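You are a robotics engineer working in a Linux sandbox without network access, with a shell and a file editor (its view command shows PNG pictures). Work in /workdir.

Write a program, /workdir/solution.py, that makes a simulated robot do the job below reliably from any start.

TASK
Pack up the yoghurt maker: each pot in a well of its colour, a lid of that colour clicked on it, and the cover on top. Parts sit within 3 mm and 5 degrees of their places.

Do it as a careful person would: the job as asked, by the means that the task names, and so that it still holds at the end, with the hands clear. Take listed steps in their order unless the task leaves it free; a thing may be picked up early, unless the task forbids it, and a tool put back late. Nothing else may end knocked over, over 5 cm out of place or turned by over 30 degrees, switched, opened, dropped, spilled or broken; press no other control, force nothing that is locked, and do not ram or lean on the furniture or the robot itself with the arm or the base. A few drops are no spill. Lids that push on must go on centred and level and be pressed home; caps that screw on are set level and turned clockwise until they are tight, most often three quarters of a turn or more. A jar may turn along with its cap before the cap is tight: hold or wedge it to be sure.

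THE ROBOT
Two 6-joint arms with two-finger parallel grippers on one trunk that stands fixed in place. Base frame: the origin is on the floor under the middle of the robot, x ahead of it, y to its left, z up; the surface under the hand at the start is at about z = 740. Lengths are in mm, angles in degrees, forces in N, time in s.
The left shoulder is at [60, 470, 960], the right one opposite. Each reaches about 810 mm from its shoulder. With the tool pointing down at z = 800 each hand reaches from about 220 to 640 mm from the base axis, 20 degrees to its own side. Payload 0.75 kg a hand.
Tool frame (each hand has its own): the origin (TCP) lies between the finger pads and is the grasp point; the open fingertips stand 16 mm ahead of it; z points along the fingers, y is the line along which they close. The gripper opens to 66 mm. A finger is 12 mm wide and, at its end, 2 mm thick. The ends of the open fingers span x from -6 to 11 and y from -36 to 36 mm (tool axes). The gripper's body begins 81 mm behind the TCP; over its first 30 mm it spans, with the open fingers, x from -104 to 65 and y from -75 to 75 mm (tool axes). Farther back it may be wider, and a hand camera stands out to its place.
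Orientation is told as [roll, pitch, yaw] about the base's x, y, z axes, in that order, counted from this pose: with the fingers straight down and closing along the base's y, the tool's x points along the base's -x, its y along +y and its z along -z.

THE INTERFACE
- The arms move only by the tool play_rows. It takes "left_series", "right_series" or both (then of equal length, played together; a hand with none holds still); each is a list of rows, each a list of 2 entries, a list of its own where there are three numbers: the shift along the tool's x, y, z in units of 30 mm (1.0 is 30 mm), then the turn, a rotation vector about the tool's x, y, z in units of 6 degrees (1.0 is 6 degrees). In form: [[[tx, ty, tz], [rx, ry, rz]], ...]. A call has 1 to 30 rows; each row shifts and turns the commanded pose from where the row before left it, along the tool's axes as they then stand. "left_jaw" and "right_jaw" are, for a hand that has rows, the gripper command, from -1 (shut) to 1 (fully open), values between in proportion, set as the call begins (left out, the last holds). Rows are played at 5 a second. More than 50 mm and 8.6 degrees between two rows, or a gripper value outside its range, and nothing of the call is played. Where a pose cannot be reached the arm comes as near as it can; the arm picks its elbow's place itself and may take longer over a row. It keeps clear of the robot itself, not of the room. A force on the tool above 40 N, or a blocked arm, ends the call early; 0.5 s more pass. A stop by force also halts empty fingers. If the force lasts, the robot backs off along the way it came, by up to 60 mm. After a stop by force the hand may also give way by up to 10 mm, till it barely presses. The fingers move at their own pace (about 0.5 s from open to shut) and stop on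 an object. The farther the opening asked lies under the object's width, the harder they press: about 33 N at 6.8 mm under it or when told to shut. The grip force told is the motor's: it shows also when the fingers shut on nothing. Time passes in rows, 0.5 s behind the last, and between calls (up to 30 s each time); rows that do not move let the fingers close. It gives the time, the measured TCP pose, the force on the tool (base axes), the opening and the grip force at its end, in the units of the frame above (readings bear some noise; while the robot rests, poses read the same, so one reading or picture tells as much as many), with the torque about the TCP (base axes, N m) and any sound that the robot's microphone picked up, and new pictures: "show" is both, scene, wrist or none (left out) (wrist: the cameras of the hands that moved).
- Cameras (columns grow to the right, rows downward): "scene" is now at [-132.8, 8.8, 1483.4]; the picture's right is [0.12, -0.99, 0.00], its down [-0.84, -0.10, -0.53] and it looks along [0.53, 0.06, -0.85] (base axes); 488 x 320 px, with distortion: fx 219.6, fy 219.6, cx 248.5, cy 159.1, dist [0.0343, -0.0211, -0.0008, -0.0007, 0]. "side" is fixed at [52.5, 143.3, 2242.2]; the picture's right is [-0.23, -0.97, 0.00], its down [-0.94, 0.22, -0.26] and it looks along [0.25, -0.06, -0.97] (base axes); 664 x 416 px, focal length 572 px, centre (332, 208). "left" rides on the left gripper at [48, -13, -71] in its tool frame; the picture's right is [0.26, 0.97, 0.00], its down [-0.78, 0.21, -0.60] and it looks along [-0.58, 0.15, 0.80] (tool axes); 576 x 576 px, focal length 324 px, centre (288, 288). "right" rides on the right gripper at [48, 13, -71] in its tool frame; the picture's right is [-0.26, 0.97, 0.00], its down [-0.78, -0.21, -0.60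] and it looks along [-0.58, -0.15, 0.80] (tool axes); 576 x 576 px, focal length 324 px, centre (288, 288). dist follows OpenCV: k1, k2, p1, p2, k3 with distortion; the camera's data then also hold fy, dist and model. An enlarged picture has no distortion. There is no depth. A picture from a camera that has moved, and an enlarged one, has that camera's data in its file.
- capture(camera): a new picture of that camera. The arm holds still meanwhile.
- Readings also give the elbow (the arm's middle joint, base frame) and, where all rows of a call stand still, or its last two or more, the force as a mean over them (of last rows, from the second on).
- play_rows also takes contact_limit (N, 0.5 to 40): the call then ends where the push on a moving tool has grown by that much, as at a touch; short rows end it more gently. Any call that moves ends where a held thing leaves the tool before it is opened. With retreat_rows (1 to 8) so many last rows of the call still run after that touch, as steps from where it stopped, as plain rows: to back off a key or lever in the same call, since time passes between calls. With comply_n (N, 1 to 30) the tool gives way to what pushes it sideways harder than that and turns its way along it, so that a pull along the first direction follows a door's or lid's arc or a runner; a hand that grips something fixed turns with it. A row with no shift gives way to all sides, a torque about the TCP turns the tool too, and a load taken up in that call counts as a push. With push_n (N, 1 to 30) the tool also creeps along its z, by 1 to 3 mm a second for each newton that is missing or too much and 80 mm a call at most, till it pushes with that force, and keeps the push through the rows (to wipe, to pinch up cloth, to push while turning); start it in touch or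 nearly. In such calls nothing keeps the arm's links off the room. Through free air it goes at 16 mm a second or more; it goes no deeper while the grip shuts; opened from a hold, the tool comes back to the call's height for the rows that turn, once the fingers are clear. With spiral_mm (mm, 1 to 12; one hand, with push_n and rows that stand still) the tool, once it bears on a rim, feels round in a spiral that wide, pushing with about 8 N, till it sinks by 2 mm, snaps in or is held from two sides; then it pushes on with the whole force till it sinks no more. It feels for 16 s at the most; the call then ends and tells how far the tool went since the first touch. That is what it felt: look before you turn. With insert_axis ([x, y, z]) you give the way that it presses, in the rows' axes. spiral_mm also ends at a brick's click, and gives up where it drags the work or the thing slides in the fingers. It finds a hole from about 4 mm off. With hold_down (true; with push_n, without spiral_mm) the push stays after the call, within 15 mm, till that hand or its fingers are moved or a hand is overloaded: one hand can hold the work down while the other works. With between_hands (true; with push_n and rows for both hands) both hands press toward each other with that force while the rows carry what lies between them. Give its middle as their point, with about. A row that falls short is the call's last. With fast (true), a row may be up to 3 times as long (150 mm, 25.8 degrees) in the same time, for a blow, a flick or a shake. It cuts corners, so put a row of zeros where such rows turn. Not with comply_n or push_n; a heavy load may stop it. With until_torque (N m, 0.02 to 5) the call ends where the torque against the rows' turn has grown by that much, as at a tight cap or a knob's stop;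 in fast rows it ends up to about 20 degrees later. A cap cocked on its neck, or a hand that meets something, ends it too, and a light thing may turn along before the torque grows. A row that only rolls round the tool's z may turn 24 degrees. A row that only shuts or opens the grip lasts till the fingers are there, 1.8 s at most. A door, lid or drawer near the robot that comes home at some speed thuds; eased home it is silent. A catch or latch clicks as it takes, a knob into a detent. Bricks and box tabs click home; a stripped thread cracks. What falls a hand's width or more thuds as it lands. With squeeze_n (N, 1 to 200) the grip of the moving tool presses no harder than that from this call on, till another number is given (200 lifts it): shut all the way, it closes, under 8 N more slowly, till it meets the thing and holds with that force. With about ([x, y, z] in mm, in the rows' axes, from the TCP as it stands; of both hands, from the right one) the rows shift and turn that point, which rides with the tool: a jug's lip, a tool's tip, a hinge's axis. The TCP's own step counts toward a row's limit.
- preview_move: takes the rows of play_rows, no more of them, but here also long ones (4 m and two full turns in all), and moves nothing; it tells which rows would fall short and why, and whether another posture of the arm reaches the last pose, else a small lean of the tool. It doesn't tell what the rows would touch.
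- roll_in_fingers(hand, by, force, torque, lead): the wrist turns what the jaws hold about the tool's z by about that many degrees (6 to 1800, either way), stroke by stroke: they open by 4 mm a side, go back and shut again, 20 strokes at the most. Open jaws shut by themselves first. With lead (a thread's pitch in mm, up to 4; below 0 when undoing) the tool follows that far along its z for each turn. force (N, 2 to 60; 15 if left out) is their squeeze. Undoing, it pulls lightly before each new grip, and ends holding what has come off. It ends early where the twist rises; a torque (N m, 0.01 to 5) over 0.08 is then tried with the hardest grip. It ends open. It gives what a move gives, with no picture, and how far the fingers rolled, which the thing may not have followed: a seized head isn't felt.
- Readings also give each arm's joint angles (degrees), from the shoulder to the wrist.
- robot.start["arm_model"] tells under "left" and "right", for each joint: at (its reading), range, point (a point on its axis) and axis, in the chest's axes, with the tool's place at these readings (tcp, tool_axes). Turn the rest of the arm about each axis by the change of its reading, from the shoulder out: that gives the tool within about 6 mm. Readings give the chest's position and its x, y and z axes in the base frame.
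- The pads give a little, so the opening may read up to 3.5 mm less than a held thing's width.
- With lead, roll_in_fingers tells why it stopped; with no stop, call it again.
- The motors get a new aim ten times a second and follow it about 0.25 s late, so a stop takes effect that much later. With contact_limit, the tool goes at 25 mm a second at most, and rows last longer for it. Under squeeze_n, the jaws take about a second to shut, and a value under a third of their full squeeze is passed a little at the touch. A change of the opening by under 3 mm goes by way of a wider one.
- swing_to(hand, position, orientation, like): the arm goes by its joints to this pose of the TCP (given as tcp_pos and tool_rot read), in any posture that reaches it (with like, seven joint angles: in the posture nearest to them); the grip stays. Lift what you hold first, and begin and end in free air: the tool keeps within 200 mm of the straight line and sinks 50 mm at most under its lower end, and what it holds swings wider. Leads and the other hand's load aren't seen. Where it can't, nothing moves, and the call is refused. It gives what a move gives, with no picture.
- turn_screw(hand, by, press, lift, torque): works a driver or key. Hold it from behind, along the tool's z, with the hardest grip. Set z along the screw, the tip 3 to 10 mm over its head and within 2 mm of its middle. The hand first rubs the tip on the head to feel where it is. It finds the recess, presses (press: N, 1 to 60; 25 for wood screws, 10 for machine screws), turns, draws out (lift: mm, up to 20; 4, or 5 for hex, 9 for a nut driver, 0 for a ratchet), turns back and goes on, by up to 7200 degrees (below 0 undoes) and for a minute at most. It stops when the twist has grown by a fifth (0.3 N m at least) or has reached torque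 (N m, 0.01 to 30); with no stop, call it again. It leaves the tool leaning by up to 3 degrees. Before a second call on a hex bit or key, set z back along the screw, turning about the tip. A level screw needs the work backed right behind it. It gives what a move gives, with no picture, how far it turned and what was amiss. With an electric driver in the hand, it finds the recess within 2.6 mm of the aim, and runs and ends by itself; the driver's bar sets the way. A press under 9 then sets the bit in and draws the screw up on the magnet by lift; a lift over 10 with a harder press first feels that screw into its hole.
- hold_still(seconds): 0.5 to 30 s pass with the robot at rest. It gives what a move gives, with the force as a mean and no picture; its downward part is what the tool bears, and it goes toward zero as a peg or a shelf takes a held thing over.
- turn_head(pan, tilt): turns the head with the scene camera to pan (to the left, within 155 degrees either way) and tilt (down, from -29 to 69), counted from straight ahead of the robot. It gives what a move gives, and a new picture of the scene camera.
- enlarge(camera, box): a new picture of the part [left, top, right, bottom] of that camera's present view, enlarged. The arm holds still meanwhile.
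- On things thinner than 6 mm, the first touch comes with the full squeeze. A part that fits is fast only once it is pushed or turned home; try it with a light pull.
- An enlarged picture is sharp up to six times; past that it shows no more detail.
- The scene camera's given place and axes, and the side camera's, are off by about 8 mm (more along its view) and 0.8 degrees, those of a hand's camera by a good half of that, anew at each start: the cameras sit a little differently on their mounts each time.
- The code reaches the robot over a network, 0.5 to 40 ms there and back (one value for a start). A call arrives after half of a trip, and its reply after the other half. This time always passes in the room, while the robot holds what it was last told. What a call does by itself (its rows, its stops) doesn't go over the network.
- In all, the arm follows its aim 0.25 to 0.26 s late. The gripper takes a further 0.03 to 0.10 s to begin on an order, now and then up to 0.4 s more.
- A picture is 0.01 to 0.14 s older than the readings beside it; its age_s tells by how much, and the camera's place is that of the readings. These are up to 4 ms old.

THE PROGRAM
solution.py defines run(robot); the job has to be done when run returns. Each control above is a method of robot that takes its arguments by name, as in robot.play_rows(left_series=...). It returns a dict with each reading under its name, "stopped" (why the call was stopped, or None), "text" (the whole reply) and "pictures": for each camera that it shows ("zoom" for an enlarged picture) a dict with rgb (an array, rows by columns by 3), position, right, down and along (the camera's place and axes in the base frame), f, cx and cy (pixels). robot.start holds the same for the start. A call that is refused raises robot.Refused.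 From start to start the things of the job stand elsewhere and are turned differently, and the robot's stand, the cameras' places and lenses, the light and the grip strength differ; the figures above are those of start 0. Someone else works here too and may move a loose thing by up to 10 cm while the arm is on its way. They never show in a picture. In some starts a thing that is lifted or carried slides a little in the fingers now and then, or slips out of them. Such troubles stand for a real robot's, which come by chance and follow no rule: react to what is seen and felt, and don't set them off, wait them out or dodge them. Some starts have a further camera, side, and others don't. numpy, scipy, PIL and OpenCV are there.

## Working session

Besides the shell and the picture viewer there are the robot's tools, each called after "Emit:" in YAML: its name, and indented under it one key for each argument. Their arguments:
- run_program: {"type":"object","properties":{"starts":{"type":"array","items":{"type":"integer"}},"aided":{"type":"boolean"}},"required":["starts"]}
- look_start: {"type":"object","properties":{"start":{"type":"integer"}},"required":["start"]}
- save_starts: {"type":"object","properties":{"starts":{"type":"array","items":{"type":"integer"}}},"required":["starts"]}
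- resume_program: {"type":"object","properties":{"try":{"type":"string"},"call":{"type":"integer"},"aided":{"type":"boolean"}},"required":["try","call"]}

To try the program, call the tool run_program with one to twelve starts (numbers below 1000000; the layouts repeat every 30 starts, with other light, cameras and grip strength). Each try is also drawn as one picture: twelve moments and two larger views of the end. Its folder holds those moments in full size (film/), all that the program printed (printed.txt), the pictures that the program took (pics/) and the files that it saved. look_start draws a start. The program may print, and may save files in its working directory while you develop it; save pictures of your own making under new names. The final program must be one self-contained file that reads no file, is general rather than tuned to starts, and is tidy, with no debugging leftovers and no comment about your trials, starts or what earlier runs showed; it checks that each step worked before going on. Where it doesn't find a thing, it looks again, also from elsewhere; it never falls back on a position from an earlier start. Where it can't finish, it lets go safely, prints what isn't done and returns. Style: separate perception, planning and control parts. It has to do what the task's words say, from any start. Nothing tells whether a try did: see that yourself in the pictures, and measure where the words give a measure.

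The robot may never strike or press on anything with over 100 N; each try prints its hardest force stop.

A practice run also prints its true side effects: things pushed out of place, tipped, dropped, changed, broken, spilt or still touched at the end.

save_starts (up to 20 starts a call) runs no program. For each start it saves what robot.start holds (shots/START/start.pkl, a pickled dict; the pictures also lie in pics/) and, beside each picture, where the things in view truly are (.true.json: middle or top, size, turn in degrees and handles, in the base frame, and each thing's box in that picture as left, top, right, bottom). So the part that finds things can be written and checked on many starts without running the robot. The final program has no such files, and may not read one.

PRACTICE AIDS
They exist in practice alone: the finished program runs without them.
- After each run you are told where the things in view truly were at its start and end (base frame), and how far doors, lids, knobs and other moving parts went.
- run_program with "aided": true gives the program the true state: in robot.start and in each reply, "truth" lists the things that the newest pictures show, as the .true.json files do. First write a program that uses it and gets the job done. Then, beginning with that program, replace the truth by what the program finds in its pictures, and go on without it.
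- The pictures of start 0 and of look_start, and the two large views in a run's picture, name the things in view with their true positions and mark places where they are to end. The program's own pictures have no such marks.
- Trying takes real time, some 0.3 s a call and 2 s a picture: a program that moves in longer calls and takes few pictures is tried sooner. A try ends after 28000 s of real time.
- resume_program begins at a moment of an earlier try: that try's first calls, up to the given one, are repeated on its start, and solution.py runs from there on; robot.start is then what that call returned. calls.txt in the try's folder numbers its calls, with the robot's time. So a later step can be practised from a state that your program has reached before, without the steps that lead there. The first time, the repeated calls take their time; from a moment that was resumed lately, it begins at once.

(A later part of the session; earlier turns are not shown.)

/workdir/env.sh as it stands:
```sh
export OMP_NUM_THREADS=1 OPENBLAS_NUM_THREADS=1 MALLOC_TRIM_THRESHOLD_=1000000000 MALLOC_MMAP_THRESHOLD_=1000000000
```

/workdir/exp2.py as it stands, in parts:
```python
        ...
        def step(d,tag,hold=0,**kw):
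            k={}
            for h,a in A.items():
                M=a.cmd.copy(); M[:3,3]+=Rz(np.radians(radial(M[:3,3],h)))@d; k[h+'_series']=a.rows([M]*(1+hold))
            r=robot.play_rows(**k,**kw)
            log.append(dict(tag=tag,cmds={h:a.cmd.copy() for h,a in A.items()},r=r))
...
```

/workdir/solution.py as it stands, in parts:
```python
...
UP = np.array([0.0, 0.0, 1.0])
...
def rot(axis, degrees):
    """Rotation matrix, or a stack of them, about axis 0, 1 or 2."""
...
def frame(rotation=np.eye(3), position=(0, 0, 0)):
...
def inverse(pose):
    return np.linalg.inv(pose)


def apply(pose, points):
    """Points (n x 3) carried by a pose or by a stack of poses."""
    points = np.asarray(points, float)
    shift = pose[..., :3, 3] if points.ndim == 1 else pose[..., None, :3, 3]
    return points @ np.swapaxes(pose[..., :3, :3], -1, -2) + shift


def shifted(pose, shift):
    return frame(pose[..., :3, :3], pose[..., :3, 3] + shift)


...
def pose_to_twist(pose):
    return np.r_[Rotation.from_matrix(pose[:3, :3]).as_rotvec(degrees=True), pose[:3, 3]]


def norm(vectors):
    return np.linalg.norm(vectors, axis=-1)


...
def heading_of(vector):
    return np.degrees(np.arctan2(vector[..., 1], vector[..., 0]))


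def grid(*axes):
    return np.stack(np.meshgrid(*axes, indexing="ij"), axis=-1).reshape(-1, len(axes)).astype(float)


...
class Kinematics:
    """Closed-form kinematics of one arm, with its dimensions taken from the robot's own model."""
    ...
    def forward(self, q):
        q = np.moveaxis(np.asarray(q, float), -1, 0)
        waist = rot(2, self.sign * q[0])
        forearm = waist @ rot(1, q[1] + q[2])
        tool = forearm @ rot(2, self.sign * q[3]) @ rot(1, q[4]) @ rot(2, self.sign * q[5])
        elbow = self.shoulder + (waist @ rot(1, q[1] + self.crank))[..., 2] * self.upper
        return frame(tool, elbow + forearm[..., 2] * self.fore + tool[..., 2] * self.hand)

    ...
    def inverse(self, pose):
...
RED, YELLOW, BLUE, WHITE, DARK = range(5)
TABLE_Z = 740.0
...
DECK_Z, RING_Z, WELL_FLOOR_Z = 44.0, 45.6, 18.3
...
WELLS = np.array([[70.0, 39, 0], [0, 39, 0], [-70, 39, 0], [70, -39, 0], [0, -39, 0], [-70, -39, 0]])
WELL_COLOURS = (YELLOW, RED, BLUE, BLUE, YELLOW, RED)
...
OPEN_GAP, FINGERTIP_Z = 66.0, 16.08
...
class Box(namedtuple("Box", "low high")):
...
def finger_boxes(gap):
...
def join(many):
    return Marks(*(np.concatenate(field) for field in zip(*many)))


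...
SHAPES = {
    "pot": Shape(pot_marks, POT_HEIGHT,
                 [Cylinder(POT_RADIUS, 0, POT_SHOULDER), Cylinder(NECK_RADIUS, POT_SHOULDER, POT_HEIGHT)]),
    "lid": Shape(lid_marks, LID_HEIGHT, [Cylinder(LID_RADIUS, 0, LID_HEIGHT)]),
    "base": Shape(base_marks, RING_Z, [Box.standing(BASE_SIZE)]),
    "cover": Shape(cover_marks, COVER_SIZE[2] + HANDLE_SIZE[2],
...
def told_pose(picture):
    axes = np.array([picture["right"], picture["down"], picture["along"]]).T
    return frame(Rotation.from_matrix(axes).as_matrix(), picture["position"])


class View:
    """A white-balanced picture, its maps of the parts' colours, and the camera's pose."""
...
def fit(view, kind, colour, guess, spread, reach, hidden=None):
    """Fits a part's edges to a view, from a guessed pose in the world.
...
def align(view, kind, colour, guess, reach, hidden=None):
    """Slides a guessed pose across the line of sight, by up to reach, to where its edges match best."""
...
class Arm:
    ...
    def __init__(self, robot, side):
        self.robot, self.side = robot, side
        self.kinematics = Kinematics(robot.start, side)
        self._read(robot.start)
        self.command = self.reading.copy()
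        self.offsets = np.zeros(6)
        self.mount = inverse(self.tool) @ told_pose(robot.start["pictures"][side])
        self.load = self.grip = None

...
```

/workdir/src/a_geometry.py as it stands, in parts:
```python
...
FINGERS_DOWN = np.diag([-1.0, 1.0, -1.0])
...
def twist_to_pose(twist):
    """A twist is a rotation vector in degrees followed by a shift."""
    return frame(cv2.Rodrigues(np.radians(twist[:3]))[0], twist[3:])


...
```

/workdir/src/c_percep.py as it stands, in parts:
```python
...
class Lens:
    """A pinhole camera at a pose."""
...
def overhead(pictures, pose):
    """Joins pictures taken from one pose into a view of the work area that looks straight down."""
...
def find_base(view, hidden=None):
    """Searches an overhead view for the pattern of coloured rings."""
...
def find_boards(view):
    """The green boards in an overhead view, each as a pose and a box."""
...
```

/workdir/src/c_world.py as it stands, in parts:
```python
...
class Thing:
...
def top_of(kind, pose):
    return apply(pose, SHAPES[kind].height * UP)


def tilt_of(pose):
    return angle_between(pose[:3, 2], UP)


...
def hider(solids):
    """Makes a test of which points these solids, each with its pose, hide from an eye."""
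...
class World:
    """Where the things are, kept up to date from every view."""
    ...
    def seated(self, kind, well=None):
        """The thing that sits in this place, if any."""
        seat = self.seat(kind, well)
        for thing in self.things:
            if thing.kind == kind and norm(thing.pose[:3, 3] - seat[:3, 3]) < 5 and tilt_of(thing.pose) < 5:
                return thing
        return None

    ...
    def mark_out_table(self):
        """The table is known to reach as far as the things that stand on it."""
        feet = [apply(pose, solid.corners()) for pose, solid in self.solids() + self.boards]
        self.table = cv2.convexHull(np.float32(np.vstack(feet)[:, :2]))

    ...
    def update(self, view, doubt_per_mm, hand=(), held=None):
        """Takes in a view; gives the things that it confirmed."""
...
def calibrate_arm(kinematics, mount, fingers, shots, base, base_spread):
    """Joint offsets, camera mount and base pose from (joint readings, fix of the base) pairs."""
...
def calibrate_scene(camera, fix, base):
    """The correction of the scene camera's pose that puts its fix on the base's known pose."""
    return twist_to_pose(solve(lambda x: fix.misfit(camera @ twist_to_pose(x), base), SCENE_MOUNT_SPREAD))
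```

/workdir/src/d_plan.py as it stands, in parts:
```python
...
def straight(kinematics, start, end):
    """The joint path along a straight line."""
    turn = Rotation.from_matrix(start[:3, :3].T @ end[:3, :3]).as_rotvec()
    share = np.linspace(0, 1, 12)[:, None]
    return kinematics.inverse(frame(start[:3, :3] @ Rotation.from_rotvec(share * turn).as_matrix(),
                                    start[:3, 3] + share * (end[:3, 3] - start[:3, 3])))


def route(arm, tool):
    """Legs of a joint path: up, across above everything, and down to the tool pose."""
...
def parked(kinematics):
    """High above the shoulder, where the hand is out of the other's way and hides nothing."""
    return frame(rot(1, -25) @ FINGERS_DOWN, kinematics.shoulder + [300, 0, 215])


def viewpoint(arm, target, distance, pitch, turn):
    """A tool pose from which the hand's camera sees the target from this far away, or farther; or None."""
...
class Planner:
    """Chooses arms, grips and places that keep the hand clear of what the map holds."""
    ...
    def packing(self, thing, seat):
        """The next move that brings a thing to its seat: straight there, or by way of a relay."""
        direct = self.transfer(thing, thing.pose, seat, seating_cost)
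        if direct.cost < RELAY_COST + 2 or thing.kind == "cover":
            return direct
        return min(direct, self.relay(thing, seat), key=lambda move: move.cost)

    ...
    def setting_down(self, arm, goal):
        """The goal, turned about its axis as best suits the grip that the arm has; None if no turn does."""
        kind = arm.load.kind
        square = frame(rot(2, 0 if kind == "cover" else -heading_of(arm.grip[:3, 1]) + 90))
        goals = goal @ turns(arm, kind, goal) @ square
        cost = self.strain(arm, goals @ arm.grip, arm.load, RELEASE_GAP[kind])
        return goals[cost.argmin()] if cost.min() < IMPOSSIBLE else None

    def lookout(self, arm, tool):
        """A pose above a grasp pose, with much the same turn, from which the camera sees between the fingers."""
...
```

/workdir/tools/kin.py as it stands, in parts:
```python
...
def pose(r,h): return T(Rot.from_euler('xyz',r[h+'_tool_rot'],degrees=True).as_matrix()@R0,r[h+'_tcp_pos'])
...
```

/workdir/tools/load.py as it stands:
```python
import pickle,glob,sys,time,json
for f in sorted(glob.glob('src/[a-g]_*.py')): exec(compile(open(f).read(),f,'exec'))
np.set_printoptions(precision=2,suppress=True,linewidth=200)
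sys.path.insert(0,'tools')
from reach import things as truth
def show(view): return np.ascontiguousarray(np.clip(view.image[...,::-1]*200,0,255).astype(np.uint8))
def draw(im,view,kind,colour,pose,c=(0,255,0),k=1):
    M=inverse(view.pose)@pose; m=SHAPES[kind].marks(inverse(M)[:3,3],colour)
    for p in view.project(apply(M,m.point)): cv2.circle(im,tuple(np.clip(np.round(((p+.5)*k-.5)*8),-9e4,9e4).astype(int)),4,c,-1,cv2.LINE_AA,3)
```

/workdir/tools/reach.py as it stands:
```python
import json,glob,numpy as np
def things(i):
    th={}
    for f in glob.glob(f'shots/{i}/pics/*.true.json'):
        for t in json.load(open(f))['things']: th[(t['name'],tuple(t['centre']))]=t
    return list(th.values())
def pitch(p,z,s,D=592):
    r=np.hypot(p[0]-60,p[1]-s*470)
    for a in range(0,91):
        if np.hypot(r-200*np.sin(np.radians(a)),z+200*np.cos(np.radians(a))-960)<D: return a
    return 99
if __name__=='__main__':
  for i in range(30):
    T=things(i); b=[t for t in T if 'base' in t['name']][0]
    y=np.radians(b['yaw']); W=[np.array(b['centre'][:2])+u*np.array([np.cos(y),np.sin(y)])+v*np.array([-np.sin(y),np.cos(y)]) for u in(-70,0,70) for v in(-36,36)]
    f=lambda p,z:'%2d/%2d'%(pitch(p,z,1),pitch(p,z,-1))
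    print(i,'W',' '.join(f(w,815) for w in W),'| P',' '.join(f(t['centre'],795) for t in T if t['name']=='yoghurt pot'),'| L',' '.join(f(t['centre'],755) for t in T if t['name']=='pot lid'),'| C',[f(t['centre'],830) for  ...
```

```bash
cd /workdir; . ./env.sh; cat > src/e_control.py <<'E'
# ======================================================================================
# Control
# ======================================================================================

# How far a joint's command must lead it, rising and falling, before friction lets it follow.
LEAD_RISING = np.array([0.33, 0.35, 0.65, 0.3, 0.2, 0.45])
LEAD_FALLING = np.array([-0.33, -1.1, -0.45, -0.3, -0.2, -0.45])
LEAST_STEP = np.array([0.03, 0.03, 0.03, 0.06, 0.06, 0.15])
STIFFNESS = np.array([43.0, 265, 227, 78, 37, 10.4])  # N m per radian
ROW_SHIFT, ROW_TURN, MOST_ROWS = 30.0, 6.0, 30
FAST, CARRYING, SLOW, CREEPING = 36.0, 26.0, 12.0, 3.0  # mm per row


class Setback(Exception):
    """A step did not work; the job takes stock and tries again."""


def paced(kinematics, path, speed):
    """Samples a joint path row by row, easing in and out."""
    poses = kinematics.forward(path)
    angles = Rotation.from_matrix(np.swapaxes(poses[:-1, :3, :3], 1, 2) @ poses[1:, :3, :3]).magnitude()
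    effort = np.max([norm(np.diff(poses[:, :3, 3], axis=0)) / speed, np.degrees(angles) / 6.5,
                     abs(np.diff(path, axis=0)).max(1) / 9], axis=0)
    done = np.r_[0, np.cumsum(effort + 1e-6)]
    count = int(np.ceil(done[-1] + 1.6)) if done[-1] > 0.5 else 1
    pace = np.minimum(1, 0.4 * (1 + np.minimum(np.arange(count), np.arange(count)[::-1])))
    stations = np.cumsum(pace) / pace.sum() * done[-1]
    return np.stack([np.interp(stations, done, joint) for joint in np.transpose(path)], axis=-1)


class Arm:
    """One arm: its calibration, its latest readings, and moves that make up for its soft joints."""

    def __init__(self, robot, side):
        self.robot, self.side = robot, side
        self.kinematics = Kinematics(robot.start, side)
        self._read(robot.start)
        self.command, self.lead = self.reading.copy(), np.full(6, np.nan)
        self.offsets = np.zeros(6)
        self.mount = inverse(self.tool) @ told_pose(robot.start["pictures"][side])
        self.load = self.grip = None

    def _read(self, reply):
        self.reply = reply
        self.reading = np.delete(reply[self.side + "_joint angles"], 2)
        self.gap = reply[self.side + "_finger_gap"]

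    @property
    def joints(self):
        return self.reading + self.offsets

    @property
    def tool(self):
        return self.kinematics.forward(self.joints)

    @property
    def solids(self):
        """What the hand itself puts in its camera's way."""
        return [(self.tool, box) for box in finger_boxes(self.gap)]

    def view(self, box=None):
        if box is None:
            self._read(self.robot.capture(camera=self.side))
        else:
            self._read(self.robot.enlarge(camera=self.side, box=[int(edge) for edge in box]))
        return View(self.reply["pictures"][self.side if box is None else "zoom"], self.tool @ self.mount)

    def play(self, commands, **options):
        """Sends joint commands as rows of tool motion."""
        for first in range(0, len(commands), MOST_ROWS):
            batch = commands[first:first + MOST_ROWS]
            poses = self.kinematics.forward([self.command, *batch])
            steps = [pose_to_twist(step) for step in inverse(poses[:-1]) @ poses[1:]]
            rows = [[(step[3:] / ROW_SHIFT).tolist(), (step[:3] / ROW_TURN).tolist()] for step in steps]
            self._read(self.robot.play_rows(**{self.side + "_series": rows}, **options))
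            self.command = np.array(batch[-1])
            if self.reply["stopped"]:
                self.command = self.reading.copy()
                raise Setback(f"the {self.side} arm was stopped: {self.reply['stopped']}")

    def follow(self, legs, speed, rest=1):
        """Leads the joints along the legs of a path, each ahead by as much as its friction takes."""
        at, command, commands, self.lead = self.reading, self.command, [], np.full(6, np.nan)
        for goal in np.vstack([paced(self.kinematics, leg, speed) for leg in legs]) - self.offsets:
            moves = abs(goal - at) > LEAST_STEP
            self.lead = np.where(moves, np.where(goal > at, LEAD_RISING, LEAD_FALLING), self.lead)
            at, command = np.where(moves, goal, at), np.where(moves, goal + self.lead, command)
            commands.append(command)
        self.play(commands + [command] * rest)

    def rest_freely(self):
        """In free air, where the joints came to rest tells what the robot's command now is."""
        slack = np.clip(self.command - self.reading, LEAD_FALLING, LEAD_RISING)
        self.command = self.reading + np.where(np.isnan(self.lead), slack, self.lead)

    def travel(self, tool):
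        self.follow(route(self, tool), CARRYING if self.load else FAST)
        self.rest_freely()

    def glide(self, tool, speed=SLOW):
        """Goes straight to a pose; gives how far the hand stayed from it."""
        self.follow([straight(self.kinematics, self.tool, tool)], speed)
        miss = self.tool[:3, 3] - tool[:3, 3]
        if norm(miss) < 6:
            self.rest_freely()
        return miss

    def settle(self, tool, tolerance, point=GRIP_POINT):
        """Corrects till a point of the tool is where this pose puts it."""
        for _ in range(8):
            miss = apply(self.tool, point) - apply(tool, point)
            if norm(miss * [1, 1, 0.5]) < tolerance and abs(self.joints - self.kinematics.inverse(tool))[4] < 0.5:
                return
            if norm(self.glide(tool)) > 6:
                break
        if norm(apply(self.tool, point) - apply(tool, point)) > 2.5:
            raise Setback(f"the {self.side} hand is held up")

    def set_jaw(self, gap):
        self.play([self.command] * 4, **{self.side + "_jaw": float(np.clip(2 * gap / OPEN_GAP - 1, -1, 1))})


E
cat > src/g_job.py <<'E'
# ======================================================================================
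# The job
# ======================================================================================

HAND_DOUBT, SCENE_DOUBT = 0.004, 0.005  # mm per mm of distance
CALIBRATION_VIEWS = ((330, 0, 0), (260, -10, 65), (380, 25, 10), (250, -25, 0), (260, -10, -65), (230, 5, 0))


class Watcher:
    """Takes the pictures that keep the map and the calibration right."""

    def __init__(self, robot, world, arms):
        self.robot, self.world, self.arms = robot, world, arms
        self.scene_mount = np.eye(4)

    def park(self, arms):
        for arm in arms:
            if norm(arm.tool[:3, 3] - parked(arm.kinematics)[:3, 3]) > 60:
                arm.travel(parked(arm.kinematics))

    def scene_pictures(self, pan):
        """Enlarged pictures that together cover the work area."""
        self.park(self.arms)
        whole = self.robot.turn_head(pan=pan, tilt=50)["pictures"]["scene"]
        lens = Lens(whole, told_pose(whole))
        pixels = np.clip(lens.pixels(grid(*WORK_AREA.T, [TABLE_Z, TABLE_Z + 90])), 0, lens.size)
        tile = np.round(lens.size / 2.9)
        low = np.minimum(pixels.min(0), lens.size - tile)
        high = np.maximum(pixels.max(0) - tile, low)
        counts = np.ceil((high - low) / (tile - 8)).astype(int) + 1
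        corners = grid(*map(np.linspace, low, high, counts))
        return [self.robot.enlarge(camera="scene", box=np.r_[corner, corner + tile].astype(int).tolist())["pictures"]["zoom"]
                for corner in corners]

    def begin(self):
        world = self.world
        pictures = self.scene_pictures(0)
        told = told_pose(pictures[0])
        sighting = find_base(overhead(pictures, told))
        world.base = Thing("base", None, shifted(sighting.pose, (TABLE_Z - sighting.pose[2, 3]) * UP), 10)
        nearest_first = sorted(self.arms, key=lambda arm: norm(arm.kinematics.shoulder - sighting.pose[:3, 3]))
        for arm, spread in zip(nearest_first, ([0.03, 0.03, 3, 20, 20, 0.3], [0.03, 0.03, 1, 2, 2, 0.3])):
            self.calibrate(arm, spread, arm is nearest_first[0])
        self.scene_mount = calibrate_scene(told, Fix(Lens(pictures[0], told), sighting), world.base.pose)
        view = overhead(pictures, told @ self.scene_mount)
        world.boards = find_boards(view)
        world.update(view, SCENE_DOUBT)
        world.mark_out_table()

    def calibrate(self, arm, base_spread, first):
        world, shots, fingers, mount, base = self.world, [], None, arm.mount, self.world.base.pose
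        seen = base
        for distance, pitch, turn in CALIBRATION_VIEWS:
            tool = viewpoint(arm, top_of("base", seen), distance, pitch, turn)
            if tool is None:
                continue
            arm.travel(tool)
            view = arm.view()
            guess = align(view, "fingers", DARK, arm.tool, 12)
            sighting = fit(view, "fingers", DARK, guess, [0.5, 0.5, 0.5, 6, 6, 6], 5)
            if sighting.support > 0.7 and (fingers is None or sighting.support * sighting.shown > fingers[0]):
                fingers = sighting.support * sighting.shown, Fix(view, sighting)
            hidden = hider(arm.solids)
            guess = align(view, "base", None, seen, 50, hidden)
            sighting = fit(view, "base", None, guess, [4, 4, 4, 20, 20, 20], 10, hidden)
            pixels = view.pixels(apply(sighting.pose, SHAPES["base"].solids[0].corners()))
            side = np.ptp(pixels, axis=0).max()
            if side < 260 and sighting.support > 0.4:
                corner = np.clip(pixels.mean(0) - side / 2, 0, view.size - side)
                view = arm.view(np.r_[corner, corner + side])
                sighting = fit(view, "base", None, sighting.pose, [4, 4, 4, 20, 20, 20], 3, hidden)
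            LOG(arm.side, "cal", sighting.pose[:3, 3], sighting[2:], fingers and fingers[0], side)
            if sighting.support > 0.6 and sighting.shown > 0.3 and fingers:
                shots.append((arm.reading, Fix(view, sighting)))
                arm.offsets, arm.mount, seen, misfit = calibrate_arm(
                    arm.kinematics, mount, fingers[1], shots, base, base_spread)
                LOG("   ", arm.offsets, pose_to_twist(inverse(mount) @ arm.mount), seen[:3, 3], misfit)
        world.base.pose, world.base.doubt = seen, 1.5
        self.park([arm])

    def look(self, arm):
        """Updates the map, and the grip on what the hand holds, from the hand's camera."""
        view = arm.view()
        if arm.load:
            load = arm.load
            sighting = fit(view, load.kind, load.colour, arm.tool @ inverse(arm.grip), [5, 5, 5, 4, 4, 4], 4,
                           hider(arm.solids))
            LOG("  in hand", pose_to_twist(arm.grip @ inverse(arm.tool) @ sighting.pose), sighting[2:])
            if sighting.support < 0.6:
                raise Setback(f"the {load} is not where the hand took it")
            load.pose, arm.grip = sighting.pose, inverse(sighting.pose) @ arm.tool
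        before = self.world.base.pose
        confirmed = self.world.update(view, HAND_DOUBT, arm.solids, arm.load)
        LOG("  look", len(confirmed), [str(t) for t in [self.world.base, *self.world.things] if t.lost],
            pose_to_twist(inverse(before) @ self.world.base.pose)[2:] if self.world.base in confirmed else "")
        return confirmed


class Job:
    def __init__(self, robot):
        self.arms = [Arm(robot, side) for side in ("left", "right")]
        self.world = World()
        self.planner = Planner(self.world, self.arms)
        self.watcher = Watcher(robot, self.world, self.arms)

    def next_move(self, kind):
        world = self.world
        wells = [None] if kind == "cover" else sorted(range(len(WELLS)), key=lambda well: -min(
            norm(world.seat(kind, well)[:3, 3] - arm.kinematics.shoulder) for arm in self.arms))
        packed = [world.seated(kind, well) for well in wells]
        for well in (well for well, thing in zip(wells, packed) if thing is None):
            seat = world.seat(kind, well)
            moves = [self.planner.packing(thing, seat) for thing in world.things if thing.kind == kind
                     and thing not in packed and (well is None or thing.colour == WELL_COLOURS[well])]
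            move = min(moves, key=lambda move: move.cost)
            if move.cost < IMPOSSIBLE:
                return move, well, move.goal is seat
        return None, None, None

    def take(self, move):
        arm, thing = move.arm, move.thing
        self.watcher.park([other for other in self.arms if other is not arm])
        before = thing.pose
        arm.travel(self.planner.lookout(arm, thing.pose @ move.grip))
        if thing not in self.watcher.look(arm):
            raise Setback(f"the {thing} is not where it was")
        LOG("  target", thing.pose[:3, 3], thing.pose[:3, 3] - before[:3, 3], tilt_of(thing.pose))
        tool = thing.pose @ move.grip
        if GRASP_GAP[thing.kind] < OPEN_GAP:
            arm.set_jaw(GRASP_GAP[thing.kind])
        arm.follow([np.linspace(arm.joints, arm.kinematics.inverse(shifted(tool, 40 * UP)), 12)], CARRYING)
        arm.rest_freely()
        LOG("  down", arm.glide(tool))
        arm.settle(tool, 1.0)
        arm.set_jaw(0)
        LOG("  gap", arm.gap, arm.tool[:3, 3] - tool[:3, 3])
        if abs(arm.gap + 1.5 - WIDTH[thing.kind]) > 4:
            raise Setback(f"the fingers missed the {thing}")
        arm.load, arm.grip = thing, inverse(thing.pose) @ arm.tool
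        arm.glide(shifted(arm.tool, 35 * UP))

    def above(self, arm, goal, height):
        goal = self.planner.setting_down(arm, goal)
        if goal is None:
            raise Setback("no way to set it down")
        arm.travel(shifted(goal @ arm.grip, height * UP))
        return goal

    def aim(self, arm, goal, height, tolerance):
        """Brings the load to this height above its goal."""
        turned = goal @ frame(rot(2, heading_of((inverse(goal) @ arm.tool @ inverse(arm.grip))[:3, 0]) * (arm.load.kind != "cover")))
        tool = shifted(turned @ arm.grip, height * UP)
        LOG("  aim", arm.glide(tool))
        n = CALLS()
        arm.settle(tool, tolerance, inverse(arm.grip)[:3, 3])
        LOG("  settled", CALLS() - n, (arm.tool @ inverse(arm.grip))[:3, 3] - goal[:3, 3])
        return turned @ arm.grip

    def let_go(self, arm):
        thing = arm.load
        thing.pose, thing.doubt = arm.tool @ inverse(arm.grip), 3
        arm.set_jaw(RELEASE_GAP[thing.kind])
        arm.load = None
        tool = arm.tool
        arm.glide(shifted(tool, 40 * UP))
        arm.set_jaw(OPEN_GAP)
        arm.follow([np.linspace(arm.joints, arm.kinematics.inverse(self.planner.lookout(arm, tool)), 12)], CARRYING)
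        arm.rest_freely()
        before = thing.pose
        self.watcher.look(arm)
        LOG("  left", thing.pose[:3, 3], thing.pose[:3, 3] - before[:3, 3], tilt_of(thing.pose))

    def put_down(self, arm, spot):
        self.above(arm, spot, 40)
        self.watcher.look(arm)
        tool = self.aim(arm, spot, 10, 2)
        LOG("  touch", arm.glide(shifted(tool, -1.5 * UP), CREEPING))
        self.let_go(arm)

    def seat_pot(self, arm, well):
        self.above(arm, self.world.seat("pot", well), 75)
        self.watcher.look(arm)
        depth = RING_Z - WELL_FLOOR_Z
        tool = self.aim(arm, self.world.seat("pot", well), depth + 4, 0.5)
        miss = arm.glide(shifted(tool, (depth - 8) * UP), CREEPING)
        LOG("  enter", miss)
        if miss[2] > 4:
            raise Setback("blocked")
        LOG("  floor", arm.glide(shifted(tool, -2 * UP), 6))
        self.let_go(arm)


E
cat > src/z_dev.py <<'E'
import pickle as _pk, time as _time, base64 as _b64, traceback as _tb
np.set_printoptions(precision=2, suppress=True, linewidth=220)
_N = [0]; _LOGF = []; _REC = []
def CALLS(): return _N[0]
def LOG(*a):
    def f(x):
        if isinstance(x, (float, np.floating)): return '%.2f' % x
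        if isinstance(x, tuple): return '(' + ' '.join(f(y) for y in x) + ')'
        return str(x)
    with open('log.txt', 'a') as h: h.write('%3d ' % _N[0] + ' '.join(f(x) for x in a) + '\n')
class _Spy:
    def __init__(s, r): s._r = r; s.start = r.start; s.Refused = r.Refused
    def __getattr__(s, k):
        fn = getattr(s._r, k)
        def call(**kw):
            _N[0] += 1; r = fn(**kw)
            e = {a: b for a, b in r.items() if a != 'pictures'}; e['n'] = _N[0]; e['call'] = k; e['kw'] = kw; e['pictures'] = {}
            for c, p in r.get('pictures', {}).items():
                e['pictures'][c] = {**p, 'rgb': cv2.imencode('.jpg', p['rgb'][..., ::-1], [cv2.IMWRITE_JPEG_QUALITY, 97, cv2.IMWRITE_JPEG_SAMPLING_FACTOR, cv2.IMWRITE_JPEG_SAMPLING_FACTOR_444])[1]}
            if _JOB: e['state'] = dump(_JOB[0])
            with open('rec.pkl', 'ab') as h: _pk.dump(e, h)
            return r
        return call
_JOB = []
def dump(j):
    w = j.world
    return _pk.dumps(dict(base=w.base and vars(w.base), things=[vars(t) for t in w.things], boards=[(p, tuple(b)) for p, b in w.boards], table=w.table, scene=j.watcher.scene_mount,
        arms=[dict(command=a.command, lead=a.lead, offsets=a.offsets, mount=a.mount, grip=a.grip, load=None if a.load is None else w.things.index(a.load), reading=a.reading, gap=a.gap) for a in j.arms]))
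def restore(j, d):
    d = _pk.loads(d); w = j.world; w.base = d['base'] and Thing(**d['base']); w.things = [Thing(**t) for t in d['things']]; w.boards = [(p, Box(*b)) for p, b in d['boards']]; w.table = d['table']; j.watcher.scene_mount = d['scene']
    for a, e in zip(j.arms, d['arms']):
        vars(a).update(e); a.load = None if e['load'] is None else w.things[e['load']]
def make_job(robot):
    robot = _Spy(robot)
    if RESUME:
        n, start, state = _pk.loads(_b64.b64decode(RESUME)); _N[0] = n; robot.start = start
        for p in start['pictures'].values(): p['rgb'] = np.zeros((2, 2, 3))
    j = Job(robot); _JOB.append(j)
    if RESUME: restore(j, state)
    return j
E
cat > build.py <<'E'
"""build.py [exp file] [try call]: dev build; build.py final: the program alone"""
import sys,glob,re,pickle,base64
src=''.join(open(f).read() for f in sorted(glob.glob('src/[a-h]_*.py')))
def records(run):
    with open(f'runs/{run}/rec.pkl','rb') as h:
        while True:
            try: yield pickle.load(h)
            except EOFError: return
if __name__=='__main__':
    a=sys.argv[1:]; res=''
    if len(a)>1:
        n=int(a[2]); st=pickle.load(open(f"shots/{int(a[1].split('start')[1].split('_')[0])%30}/start.pkl",'rb'))
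        for p in st['pictures'].values(): p['rgb']=None
        state=[e for e in records(a[1]) if e['n']==n+1][0]['state']; res=base64.b64encode(pickle.dumps((n,st,state))).decode()
    open('solution.py','w').write(src+open('src/z_dev.py').read()+f'RESUME={res!r}\n'+open(a[0]).read())
    compile(open('solution.py').read(),'solution.py','exec')
E
cat > exp4.py <<'E'
def run(robot):
    j=make_job(robot)
    try:
        if not RESUME: j.watcher.begin()
        LOG([(str(t),t.pose[:3,3].round()) for t in j.world.things])
        for k in range(3):
            move,well,direct=j.next_move('pot')
            LOG('MOVE',move.arm.side,str(move.thing),well,direct,move.cost,np.degrees(np.arcsin(-move.grip[2,0])))
            j.take(move)
            j.seat_pot(move.arm,well) if direct else j.put_down(move.arm,move.goal)
    except Exception: LOG(_tb.format_exc())
E
python build.py exp4.py
```

```text
(no output)
```

Emit:
run_program:
  starts: [1]

```text
start 1: the program ran to its end; ended at 13 s after 11 calls; force stops 0; side effects: none; picture: runs/008_start1/film.png
truly, at the start (base frame, mm): yoghurt maker base middle [469.0, 330.0, 767.0], turned -90.0 degrees; yoghurt pot middle [538.0, -20.0, 782.0], turned 39.0 degrees; yoghurt pot middle [330.0, 280.0, 774.0], turned 82.0 degrees; yoghurt pot middle [449.0, 132.0, 782.0], turned -90.0 degrees; yoghurt pot middle [633.0, 189.0, 774.0], turned 161.0 degrees; yoghurt pot middle [606.0, 101.0, 780.0], turned 146.0 degrees; yoghurt pot middle [600.0, -122.0, 778.0], turned 40.0 degrees; clear cover middle [497.0, 620.0, 790.0], turned -90.0 degrees; pot lid middle [434.0, 881.0, 748.0], turned 114.0 degrees; pot lid middle [626.0, 322.0, 748.0], turned 14.0 degrees; pot lid middle [316.0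, 619.0, 756.0], turned -63.0 degrees; pot lid middle [415.0, 41.0, 756.0], turned 177.0 degrees; pot lid middle [348.0, -167.0, 748.0], turned 159.0 degrees; pot lid middle [323.0, 533.0, 756.0], turned -90.0 degrees; parts board middle [449.0, 40.0, 744.0], turned -90.0 degrees; yoghurt maker leaflet middle [786.0, 323.0, 873.0], turned -92.0 degrees
truly, at the end (base frame, mm): yoghurt maker base middle [469.0, 330.0, 767.0], turned -90.0 degrees; yoghurt pot middle [538.0, -20.0, 782.0], turned 39.0 degrees; yoghurt pot middle [330.0, 280.0, 774.0], turned 82.0 degrees; yoghurt pot middle [449.0, 132.0, 782.0], turned -90.0 degrees; yoghurt pot middle [633.0, 189.0, 774.0], turned 161.0 degrees; yoghurt pot middle [606.0, 101.0, 780.0], turned 146.0 degrees; yoghurt pot middle [600.0, -122.0, 778.0], turned 40.0 degrees; clear cover middle [497.0, 620.0, 790.0], turned -90.0 degrees; pot lid middle [434.0, 881.0, 748.0], turned 114.0 degrees; pot lid middle [626.0, 322.0, 748.0], turned 14.0 degrees; pot lid middle [316.0, 619.0, 756.0], turned -63.0 degrees; pot lid middle [415.0, 41.0, 756.0], turned 177.0 degrees; pot lid middle [348.0, -167.0, 748.0], turned 159.0 degrees; pot lid middle [323.0, 533.0, 756.0], turned -90.0 degrees; parts board middle [449.0, 620.0, 744.0], turned -90.0 degrees; parts board middle [449.0, 40.0, 744.0], turned -90.0 degrees
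```

```bash
cd /workdir; cat $(ls -d runs/* | tail -1)/log.txt | cut -c1-250
```

```text
 11 Traceback (most recent call last):
  File "solution.py", line 1427, in run
    if not RESUME: j.watcher.begin()
                   ~~~~~~~~~~~~~~~^^
  File "solution.py", line 1233, in begin
    self.calibrate(arm, spread, arm is nearest_first[0])
    ~~~~~~~~~~~~~~^^^^^^^^^^^^^^^^^^^^^^^^^^^^^^^^^^^^^^
  File "solution.py", line 1248, in calibrate
    view = arm.view()
  File "solution.py", line 1131, in view
    self._read(self.robot.capture(camera=self.side))
    ~~~~~~~~~~^^^^^^^^^^^^^^^^^^^^^^^^^^^^^^^^^^^^^^
  File "solution.py", line 1113, in _read
    self.reading = np.delete(reply[self.side + "_joint angles"], 2)
                             ~~~~~^^^^^^^^^^^^^^^^^^^^^^^^^^^^^
KeyError: 'left_joint angles'
```

```bash
cd /workdir; . ./env.sh; python - <<'E'
s=open('src/e_control.py').read()
a=s.index('    def view('); b=s.index('    def play(')
s=s[:a]+'''    def view(self):
        self.play([self.command], show="wrist")
        return View(self.reply["pictures"][self.side], self.tool @ self.mount)

    def enlarged_view(self, box):
        picture = self.robot.enlarge(camera=self.side, box=[int(edge) for edge in box])["pictures"]["zoom"]
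        return View(picture, self.tool @ self.mount)

'''+s[b:]
open('src/e_control.py','w').write(s)
E
sed -i 's/view = arm.view(np.r_/view = arm.enlarged_view(np.r_/' src/g_job.py; python build.py exp4.py
cat > L <<'E'
#!/bin/bash
# L [glob]: the log of the newest run
cat $(ls -d /workdir/runs/*${1}* | tail -1)/log.txt | cut -c1-${2:-200}
E
chmod +x L
```

```text
(no output)
```

Emit:
run_program:
  starts: [1]

```text
start 1: the program ran to its end; ended at 73 s after 36 calls; force stops 0; side effects: none; picture: runs/009_start1/film.png
truly, at the start (base frame, mm): yoghurt maker base middle [469.0, 330.0, 767.0], turned -90.0 degrees; yoghurt pot middle [538.0, -20.0, 782.0], turned 39.0 degrees; yoghurt pot middle [330.0, 280.0, 774.0], turned 82.0 degrees; yoghurt pot middle [449.0, 132.0, 782.0], turned -90.0 degrees; yoghurt pot middle [633.0, 189.0, 774.0], turned 161.0 degrees; yoghurt pot middle [606.0, 101.0, 780.0], turned 146.0 degrees; yoghurt pot middle [600.0, -122.0, 778.0], turned 40.0 degrees; clear cover middle [497.0, 620.0, 790.0], turned -90.0 degrees; pot lid middle [434.0, 881.0, 748.0], turned 114.0 degrees; pot lid middle [626.0, 322.0, 748.0], turned 14.0 degrees; pot lid middle [316.0, 619.0, 756.0], turned -63.0 degrees; pot lid middle [415.0, 41.0, 756.0], turned 177.0 degrees; pot lid middle [348.0, -167.0, 748.0], turned 159.0 degrees; pot lid middle [323.0, 533.0, 756.0], turned -90.0 degrees; parts board middle [449.0, 40.0, 744.0], turned -90.0 degrees; yoghurt maker leaflet middle [786.0, 323.0, 873.0], turned -92.0 degrees
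truly, at the end (base frame, mm): yoghurt maker base middle [469.0, 330.0, 767.0], turned -90.0 degrees; yoghurt pot middle [538.0, -20.0, 782.0], turned 39.0 degrees; yoghurt pot middle [330.0, 280.0, 774.0], turned 82.0 degrees; yoghurt pot middle [449.0, 132.0, 782.0], turned -90.0 degrees; yoghurt pot middle [633.0, 189.0, 774.0], turned 161.0 degrees; yoghurt pot middle [606.0, 101.0, 780.0], turned 146.0 degrees; yoghurt pot middle [600.0, -122.0, 778.0], turned 40.0 degrees; clear cover middle [497.0, 620.0, 790.0], turned -90.0 degrees; pot lid middle [434.0, 881.0, 748.0], turned 114.0 degrees; pot lid middle [626.0, 322.0, 748.0], turned 14.0 degrees; pot lid middle [316.0, 619.0, 756.0], turned -63.0 degrees; pot lid middle [415.0, 41.0, 756.0], turned 177.0 degrees; pot lid middle [348.0, -167.0, 748.0], turned 159.0 degrees; pot lid middle [323.0, 533.0, 756.0], turned -90.0 degrees; parts board middle [449.0, 40.0, 744.0], turned -90.0 degrees; parts board middle [449.0, 620.0, 744.0], turned -90.0 degrees
```

```bash
cd /workdir; ./L
```

```text
 11 left cal [464.72 321.95 739.22] (0.90 0.91) 0.95 295.37
 11     [-0.1   0.17  0.21  0.67 -0.82  1.79] [ 0.05 -0.08  0.09  1.74  4.56 -0.07] [470.42 321.06 740.15] 0.12
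 13 left cal [470.55 324.95 740.52] (0.83 0.76) 0.95 402.44
 13     [ 0.    0.28  0.16  0.71 -0.53  3.2 ] [-0.38 -0.13  0.02  1.78  4.03 -0.05] [470.22 323.53 740.11] 0.54
 15 left cal [470.31 323.48 738.73] (0.74 0.94) 0.97 355.82
 15     [ 0.04  0.13  0.24  0.53 -0.47  3.62] [-0.28 -0.24 -0.02  2.    4.05 -0.06] [469.89 325.   740.12] 0.70
 17 left cal [468.25 325.55 738.76] (0.85 0.93) 0.99 401.06
 17     [ 0.03  0.01  0.34  0.38 -0.39  3.39] [-0.19 -0.32  0.02  2.11  4.14 -0.02] [468.74 325.89 740.15] 1.09
 19 left cal [468.19 326.76 740.93] (0.77 0.88) 0.99 488.97
 19     [ 0.08  0.11  0.17  0.29 -0.19  3.62] [-0.2  -0.4  -0.01  2.21  4.04  0.16] [468.53 326.35 740.28] 1.13
 23 right cal [471.61 335.59 756.16] (1.00 0.69) None 219.46
 24 [('cover', array([486., 612., 748.])), ('blue lid', array([417.,  37., 748.])), ('blue lid', array([311., 610., 748.])), ('yellow pot', array([329., 277., 739.])), ('yellow lid', array([319., 526.
 24 MOVE left yellow pot 0 True 0.80 -0.00
 26   look 4 [] [ 0.12 -1.53 -0.56 -0.45]
 26   target [329.   278.06 737.84] [ 0.37  0.59 -1.57] 0.01
 28   down [-1.37  0.72 -2.04]
 36 Traceback (most recent call last):
  File "solution.py", line 1433, in run
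    j.take(move)
    ~~~~~~^^^^^^
  File "solution.py", line 1325, in take
    arm.settle(tool, 1.0)
    ~~~~~~~~~~^^^^^^^^^^^
  File "solution.py", line 1186, in settle
    raise Setback(f"the {self.side} hand is held up")
<run_path>.Setback: the left hand is held up
```

```bash
cd /workdir; . ./env.sh; cat >> tools/load.py <<'E'
from build import records
def pic_of(e):
    c,p=list(e['pictures'].items())[0]; return {**p,'rgb':cv2.imdecode(p['rgb'],1)[...,::-1].copy()}
def last_run(g=''): return sorted(glob.glob(f'runs/*{g}*'))[-1][5:]
def state(e): return pickle.loads(e['state'])
E
sed -i "s#^sys.path.insert(0,'tools')#sys.path[:0]=['tools','.']#" tools/load.py
cat > tools/j.py <<'E'
exec(open('tools/load.py').read())
run,a,b=last_run(sys.argv[1]),int(sys.argv[2]),int(sys.argv[3]); R=[e for e in records(run) if a<=e['n']<=b+1]
for e,nx in zip(R,R[1:]+[None]):
    if e['call']!='play_rows' or e['n']>b: continue
    h='left' if 'left_series' in e['kw'] else 'right'; k=int(h=='right'); q=np.delete(e[h+'_joint angles'],2); s=state(e)['arms'][k]; rows=np.array(e['kw'][h+'_series'])
    print(e['n'],len(rows),'dq',q-s['reading'],'lead',s['lead'],'cmd-q',s['command']-s['reading'],'tcp',np.array(e[h+'_tcp_pos']),'F',np.array(e[h+'_wrist_force']).round(),e[h+'_finger_gap'],e['stopped'] or '')
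print(R[-1]['text'])
E
python tools/j.py start1 26 36
```

```text
26 1 dq [0. 0. 0. 0. 0. 0.] lead [ 0.33  0.35  0.65 -0.3  -0.2   0.45] cmd-q [ 0.33  0.35  0.65 -0.3  -0.2   0.45] tcp [336.7 281.4 888.7] F [2. 0. 3.] 66.0 
27 5 dq [  0.4   5.5   4.1   1.  -10.4  -0.7] lead [ 0.33  0.35  0.65  0.3  -0.2  -0.45] cmd-q [ 0.33  0.35  0.65 -0.3  -0.2   0.45] tcp [333.4 277.4 839.3] F [ 2. -0.  3.] 66.0 
28 6 dq [ 0.3  6.1  1.9 -0.6 -7.7  0.6] lead [ 0.33  0.35  0.65 -0.3  -0.2   0.45] cmd-q [ 0.33  0.35  0.65  0.3  -0.2  -0.45] tcp [331.3 278.5 796.6] F [0. 1. 1.] 66.0 
29 2 dq [-0.2 -0.7 -0.3  0.6  0.4 -0.4] lead [-0.33 -1.1  -0.45  0.3   0.2  -0.45] cmd-q [ 0.33  0.35  0.65 -0.3  -0.2   0.45] tcp [333.8 276.7 802.2] F [ 0. -1. -4.] 66.0 
30 2 dq [ 0.2  0.9  0.2 -1.2 -0.4  0.8] lead [ 0.33  0.35  0.65 -0.3  -0.2   0.45] cmd-q [-0.33 -1.1  -0.45  0.3   0.2  -0.45] tcp [332.2 279.1 796.5] F [ 2. -0.  2.] 66.0 
31 2 dq [-0.4 -0.6 -0.7  1.9  0.8 -1.3] lead [-0.33 -1.1  -0.45  0.3   0.2  -0.45] cmd-q [ 0.33  0.35  0.65 -0.3  -0.2   0.45] tcp [334.5 275.4 801.9] F [-1.  0. -4.] 66.0 
32 2 dq [ 0.4  0.5  0.7 -1.7 -0.8  1.2] lead [ 0.33  0.35  0.65 -0.3  -0.2   0.45] cmd-q [-0.33 -1.1  -0.45  0.3   0.2  -0.45] tcp [332.3 278.9 796.6] F [ 1. -0.  2.] 66.0 
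33 2 dq [ 0.  -0.5 -0.1  0.8  0.1 -0.7] lead [-0.33 -1.1  -0.45  0.3   0.2  -0.45] cmd-q [ 0.33  0.35  0.65 -0.3  -0.2   0.45] tcp [333.1 276.6 800.4] F [-1.  1. -4.] 66.0 
34 2 dq [-0.1  0.4  0.  -0.5  0.2  0.5] lead [-0.33  0.35 -0.45 -0.3   0.2   0.45] cmd-q [-0.33 -1.1  -0.45  0.3   0.2  -0.45] tcp [332.5 279.  798.2] F [-4.  2.  2.] 66.0 
35 2 dq [-0.1 -0.7 -0.1  0.7  0.2 -0.6] lead [  nan -1.1  -0.45  0.3    nan -0.45] cmd-q [-0.33  0.35 -0.45 -0.3   0.2   0.45] tcp [333.7 276.7 802.4] F [-2.  0. -4.] 66.0 
36 2 dq [ 0.   0.8  0.5 -0.5 -0.8  0.5] lead [ 0.33  0.35  0.65 -0.3  -0.2   0.45] cmd-q [-0.23 -1.1  -0.45  0.3   0.   -0.45] tcp [331.5 279.8 795.8] F [ 2. -1.  3.] 66.0 
time_s: 72.7
left_tcp_pos: [331.5, 279.8, 795.8]
left_tool_rot: [0.3, 0.0, -19.2]
left_wrist_force: [1.9, -0.8, 2.6]
left_torque: [0.0, 0.16, -0.05]
left_finger_gap: 66.0
left_finger_force: 0.0
left_joint angles: [35.2, 16.9, 0.0, 124.4, -0.4, 38.8, 16.3]
left_elbow: [177.8, 390.1, 1229.4]
right_tcp_pos: [356.7, -476.7, 1171.3]
right_tool_rot: [2.0, -24.5, -0.6]
right_wrist_force: [1.3, -0.3, 0.5]
right_torque: [0.05, 0.01, 0.0]
right_finger_gap: 66.0
right_finger_force: 0.1
right_joint angles: [-3.4, -24.5, 0.0, 96.0, 3.1, 84.1, -2.9]
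right_elbow: [-6.2, -467.1, 1256.3]
left joints allow a turn about the tool's z of: [190.0, -160.0]
chest position: [0.1, -0.3, 959.8]
chest axes: [[1.0, 0.0, 0.0], [0.0, 1.0, 0.0], [0.0, 0.0, 1.0]]
head pan, tilt: [0.1, 49.9]
```

```bash
cd /workdir; . ./env.sh; cat > tools/lead.py <<'E'
exec(open('tools/load.py').read())
run=last_run(sys.argv[1]); h=sys.argv[2]; st=pickle.load(open(f"shots/{int(run.split('start')[1])%30}/start.pkl",'rb')); K=Kinematics(st,h)
def tcp(e): return frame(Rotation.from_euler('xyz',e[h+'_tool_rot'],degrees=True).as_matrix()@FINGERS_DOWN,e[h+'_tcp_pos'])
def jac(q):
    M=K.forward(q); N=K.forward(q+np.eye(6)*.01); return np.c_[(N[:,:3,3]-M[:3,3])/.01,Rotation.from_matrix(N[:,:3,:3]@M[:3,:3].T).as_rotvec(degrees=True)/.01].T
D=np.eye(4); R=[]
for e in records(run):
    if e['call']=='play_rows' and h+'_series' in e['kw']:
        for t,r in e['kw'][h+'_series']: D=D@twist_to_pose(np.r_[np.array(r)*6,np.array(t)*30])
        q=np.delete(e[h+'_joint angles'],2); J=jac(q); tau=J[:3].T@np.array(e[h+'_wrist_force'])*180/np.pi/1000+J[3:].T@np.array(e[h+'_torque'])
        R.append((e['n'],D,K.inverse(tcp(e)),np.degrees(tau/STIFFNESS),q,K.forward(q)[:3,3]-e[h+'_tcp_pos']))
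        if e['stopped']: break
S=tcp(st); f=lambda x:np.array([K.inverse(twist_to_pose(x)@S@r[1])-r[2] for r in R])
T=np.array([r[3] for r in R])
x=least_squares(lambda x:(f(x[:6])+T*x[6:12]).ravel(),np.r_[np.zeros(6),np.ones(6)],loss='soft_l1',f_scale=.1).x; print(x,pose_to_twist(inverse(S)@twist_to_pose(x[:6])@S))
for r,l in zip(R,f(x[:6])): print(r[0],r[4].round(),'lead',l,'-tau/k',-r[3],'res',l+r[3]*x[6:])
print('fk-tcp',np.std([r[5] for r in R],0),'ik-q',np.std([r[2]-r[4] for r in R],0))
E
python tools/lead.py start1 left
```

```text
[ 0.   -0.52  0.16 11.04 -1.14 -1.68  0.8   1.66  0.84  0.85 -0.03  0.63] [ 0.   -0.51 -0.17 -0.99  0.2  -2.57]
1 [ -1. -25.  96.   1.  84.  -1.] lead [ 0.6  -0.09 -0.16 -0.82  0.06  0.42] -tau/k [-0.33  0.07  0.46 -0.15  1.65 -0.37] res [ 0.86 -0.21 -0.54 -0.7   0.11  0.66]
10 [ 24.  -5. 107.  -0.  79.   5.] lead [ 0.25  0.56  0.07  0.14 -0.08  0.34] -tau/k [0.35 0.19 0.28 0.15 0.15 0.39] res [-0.03  0.25 -0.16  0.01 -0.08  0.09]
11 [ 24.  -5. 107.  -0.  79.   5.] lead [ 0.24  0.57  0.02  0.14 -0.04  0.43] -tau/k [ 0.16  0.29  0.3   0.09 -0.14  0.44] res [ 0.11  0.1  -0.23  0.06 -0.04  0.15]
12 [ 13.  21.  83.  -2.  87. -74.] lead [-0.35  0.29 -0.83 -0.02  0.15 -0.36] -tau/k [-0.33 -0.23 -0.77 -0.11 -2.6  -0.41] res [-0.09  0.68 -0.18  0.07  0.07 -0.1 ]
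13 [ 13.  21.  83.  -2.  87. -74.] lead [-0.34  0.25 -0.76 -0.02  0.11 -0.36] -tau/k [ 0.07 -0.15 -0.65 -0.01 -2.31 -0.46] res [-0.4   0.51 -0.21 -0.01  0.04 -0.07]
14 [ 22.  35.  62.   1. 108.  -1.] lead [ 0.33  0.11 -0.45  0.13 -0.01  0.32] -tau/k [ 0.56 -0.16 -0.68  0.16 -2.69  0.55] res [-0.12  0.37  0.12 -0.   -0.09 -0.03]
15 [ 22.  35.  62.   1. 108.  -1.] lead [ 0.32  0.08 -0.4   0.13 -0.03  0.31] -tau/k [ 0.19 -0.11 -0.59  0.04 -2.48  0.37] res [ 0.17  0.27  0.1   0.09 -0.1   0.08]
16 [28. 28. 73.  1. 89. 70.] lead [ 0.32 -1.22  0.36  0.03 -0.06  0.33] -tau/k [0.67 0.11 0.71 0.15 3.06 0.41] res [-0.21 -1.4  -0.23 -0.09  0.03  0.07]
17 [28. 28. 73.  1. 89. 70.] lead [ 0.3  -1.2   0.36  0.03 -0.07  0.31] -tau/k [0.23 0.13 0.75 0.07 3.18 0.44] res [ 0.12 -1.42 -0.27 -0.03  0.02  0.03]
18 [ 22.   4. 114.  -1.  57.  -1.] lead [-0.28 -0.8   0.39 -0.3  -0.25  0.04] -tau/k [-0.19  0.05  0.59 -0.16  2.11 -0.68] res [-0.12 -0.89 -0.11 -0.17 -0.19  0.47]
19 [ 22.   4. 114.  -1.  57.  -1.] lead [-0.27 -0.79  0.35 -0.3  -0.22  0.05] -tau/k [-0.17 -0.    0.52 -0.13  1.97 -0.62] res [-0.13 -0.79 -0.09 -0.19 -0.16  0.44]
20 [ -0. -25.  95.   0.  84.  -4.] lead [-0.05 -0.41 -0.77 -0.34 -0.04  0.17] -tau/k [-0.   -0.27 -0.41  0.02 -0.58  0.3 ] res [-0.05  0.04 -0.43 -0.35 -0.06 -0.02]
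25 [ 35.   5. 118.  -1.  57.  16.] lead [ 0.24  0.41  0.68  0.09 -0.62  0.21] -tau/k [-0.21  0.23  0.31  0.01  0.34  0.39] res [ 0.41  0.02  0.42  0.09 -0.61 -0.04]
26 [ 35.   5. 118.  -1.  57.  16.] lead [ 0.23  0.41  0.65  0.09 -0.6   0.2 ] -tau/k [0.35 0.23 0.31 0.2  0.3  0.67] res [-0.05  0.02  0.39 -0.08 -0.59 -0.22]
27 [ 35.  11. 122.   0.  47.  16.] lead [ 0.46  0.35  0.72  0.38 -0.55 -0.34] -tau/k [ 0.41  0.28  0.35  0.07  0.44 -0.28] res [ 0.14 -0.11  0.43  0.32 -0.54 -0.16]
28 [ 35.  17. 124.  -0.  39.  16.] lead [ 0.38  0.13  0.38 -0.04 -0.19  0.53] -tau/k [ 0.38  0.07  0.    0.16 -0.13  0.44] res [ 0.07  0.02  0.38 -0.17 -0.19  0.25]
29 [ 35.  16. 124.   0.  40.  16.] lead [-0.21 -0.78 -0.58  0.23 -0.05 -0.33] -tau/k [-0.04 -0.29 -0.14 -0.06  0.11 -0.33] res [-0.18 -0.31 -0.46  0.28 -0.04 -0.12]
30 [ 35.  17. 124.  -1.  39.  17.] lead [ 0.25  0.33  0.3   0.45 -0.13 -0.03] -tau/k [0.32 0.2  0.25 0.09 0.29 0.17] res [-0.   -0.    0.09  0.37 -0.12 -0.14]
31 [ 35.  16. 123.   1.  40.  15.] lead [-0.11 -1.   -0.24 -0.08 -0.25 -0.07] -tau/k [-0.25 -0.3  -0.27 -0.05 -0.16 -0.16] res [ 0.09 -0.5  -0.01 -0.03 -0.26  0.03]
32 [ 35.  17. 124.  -1.  39.  17.] lead [ 0.43  0.14  0.73 -0.01 -0.43  0.21] -tau/k [0.26 0.2  0.23 0.06 0.25 0.12] res [ 0.22 -0.2   0.54 -0.06 -0.42  0.13]
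33 [ 35.  16. 124.  -0.  39.  16.] lead [-0.32 -1.05 -0.38  0.47  0.07 -0.38] -tau/k [-0.03 -0.32 -0.31 -0.03 -0.24 -0.17] res [-0.3  -0.52 -0.12  0.49  0.06 -0.27]
34 [ 35.  17. 124.  -1.  39.  16.] lead [-0.32  0.22 -0.43  0.09  0.02  0.25] -tau/k [-0.32 -0.03 -0.41  0.04 -1.4   0.66] res [-0.06  0.27 -0.09  0.05 -0.03 -0.17]
35 [ 35.  16. 124.   0.  40.  16.] lead [-0.26 -0.8  -0.34  0.31 -0.11 -0.44] -tau/k [-0.35 -0.32 -0.32 -0.07 -0.41 -0.16] res [ 0.01 -0.27 -0.07  0.37 -0.13 -0.34]
36 [ 35.  17. 124.  -0.  39.  16.] lead [ 0.39  0.29  0.32 -0.12  0.17  0.35] -tau/k [0.13 0.23 0.31 0.03 0.42 0.28] res [ 0.29 -0.09  0.06 -0.14  0.18  0.17]
fk-tcp [0.24 0.24 0.3 ] ik-q [0.03 0.04 0.05 0.04 0.05 0.06]
```

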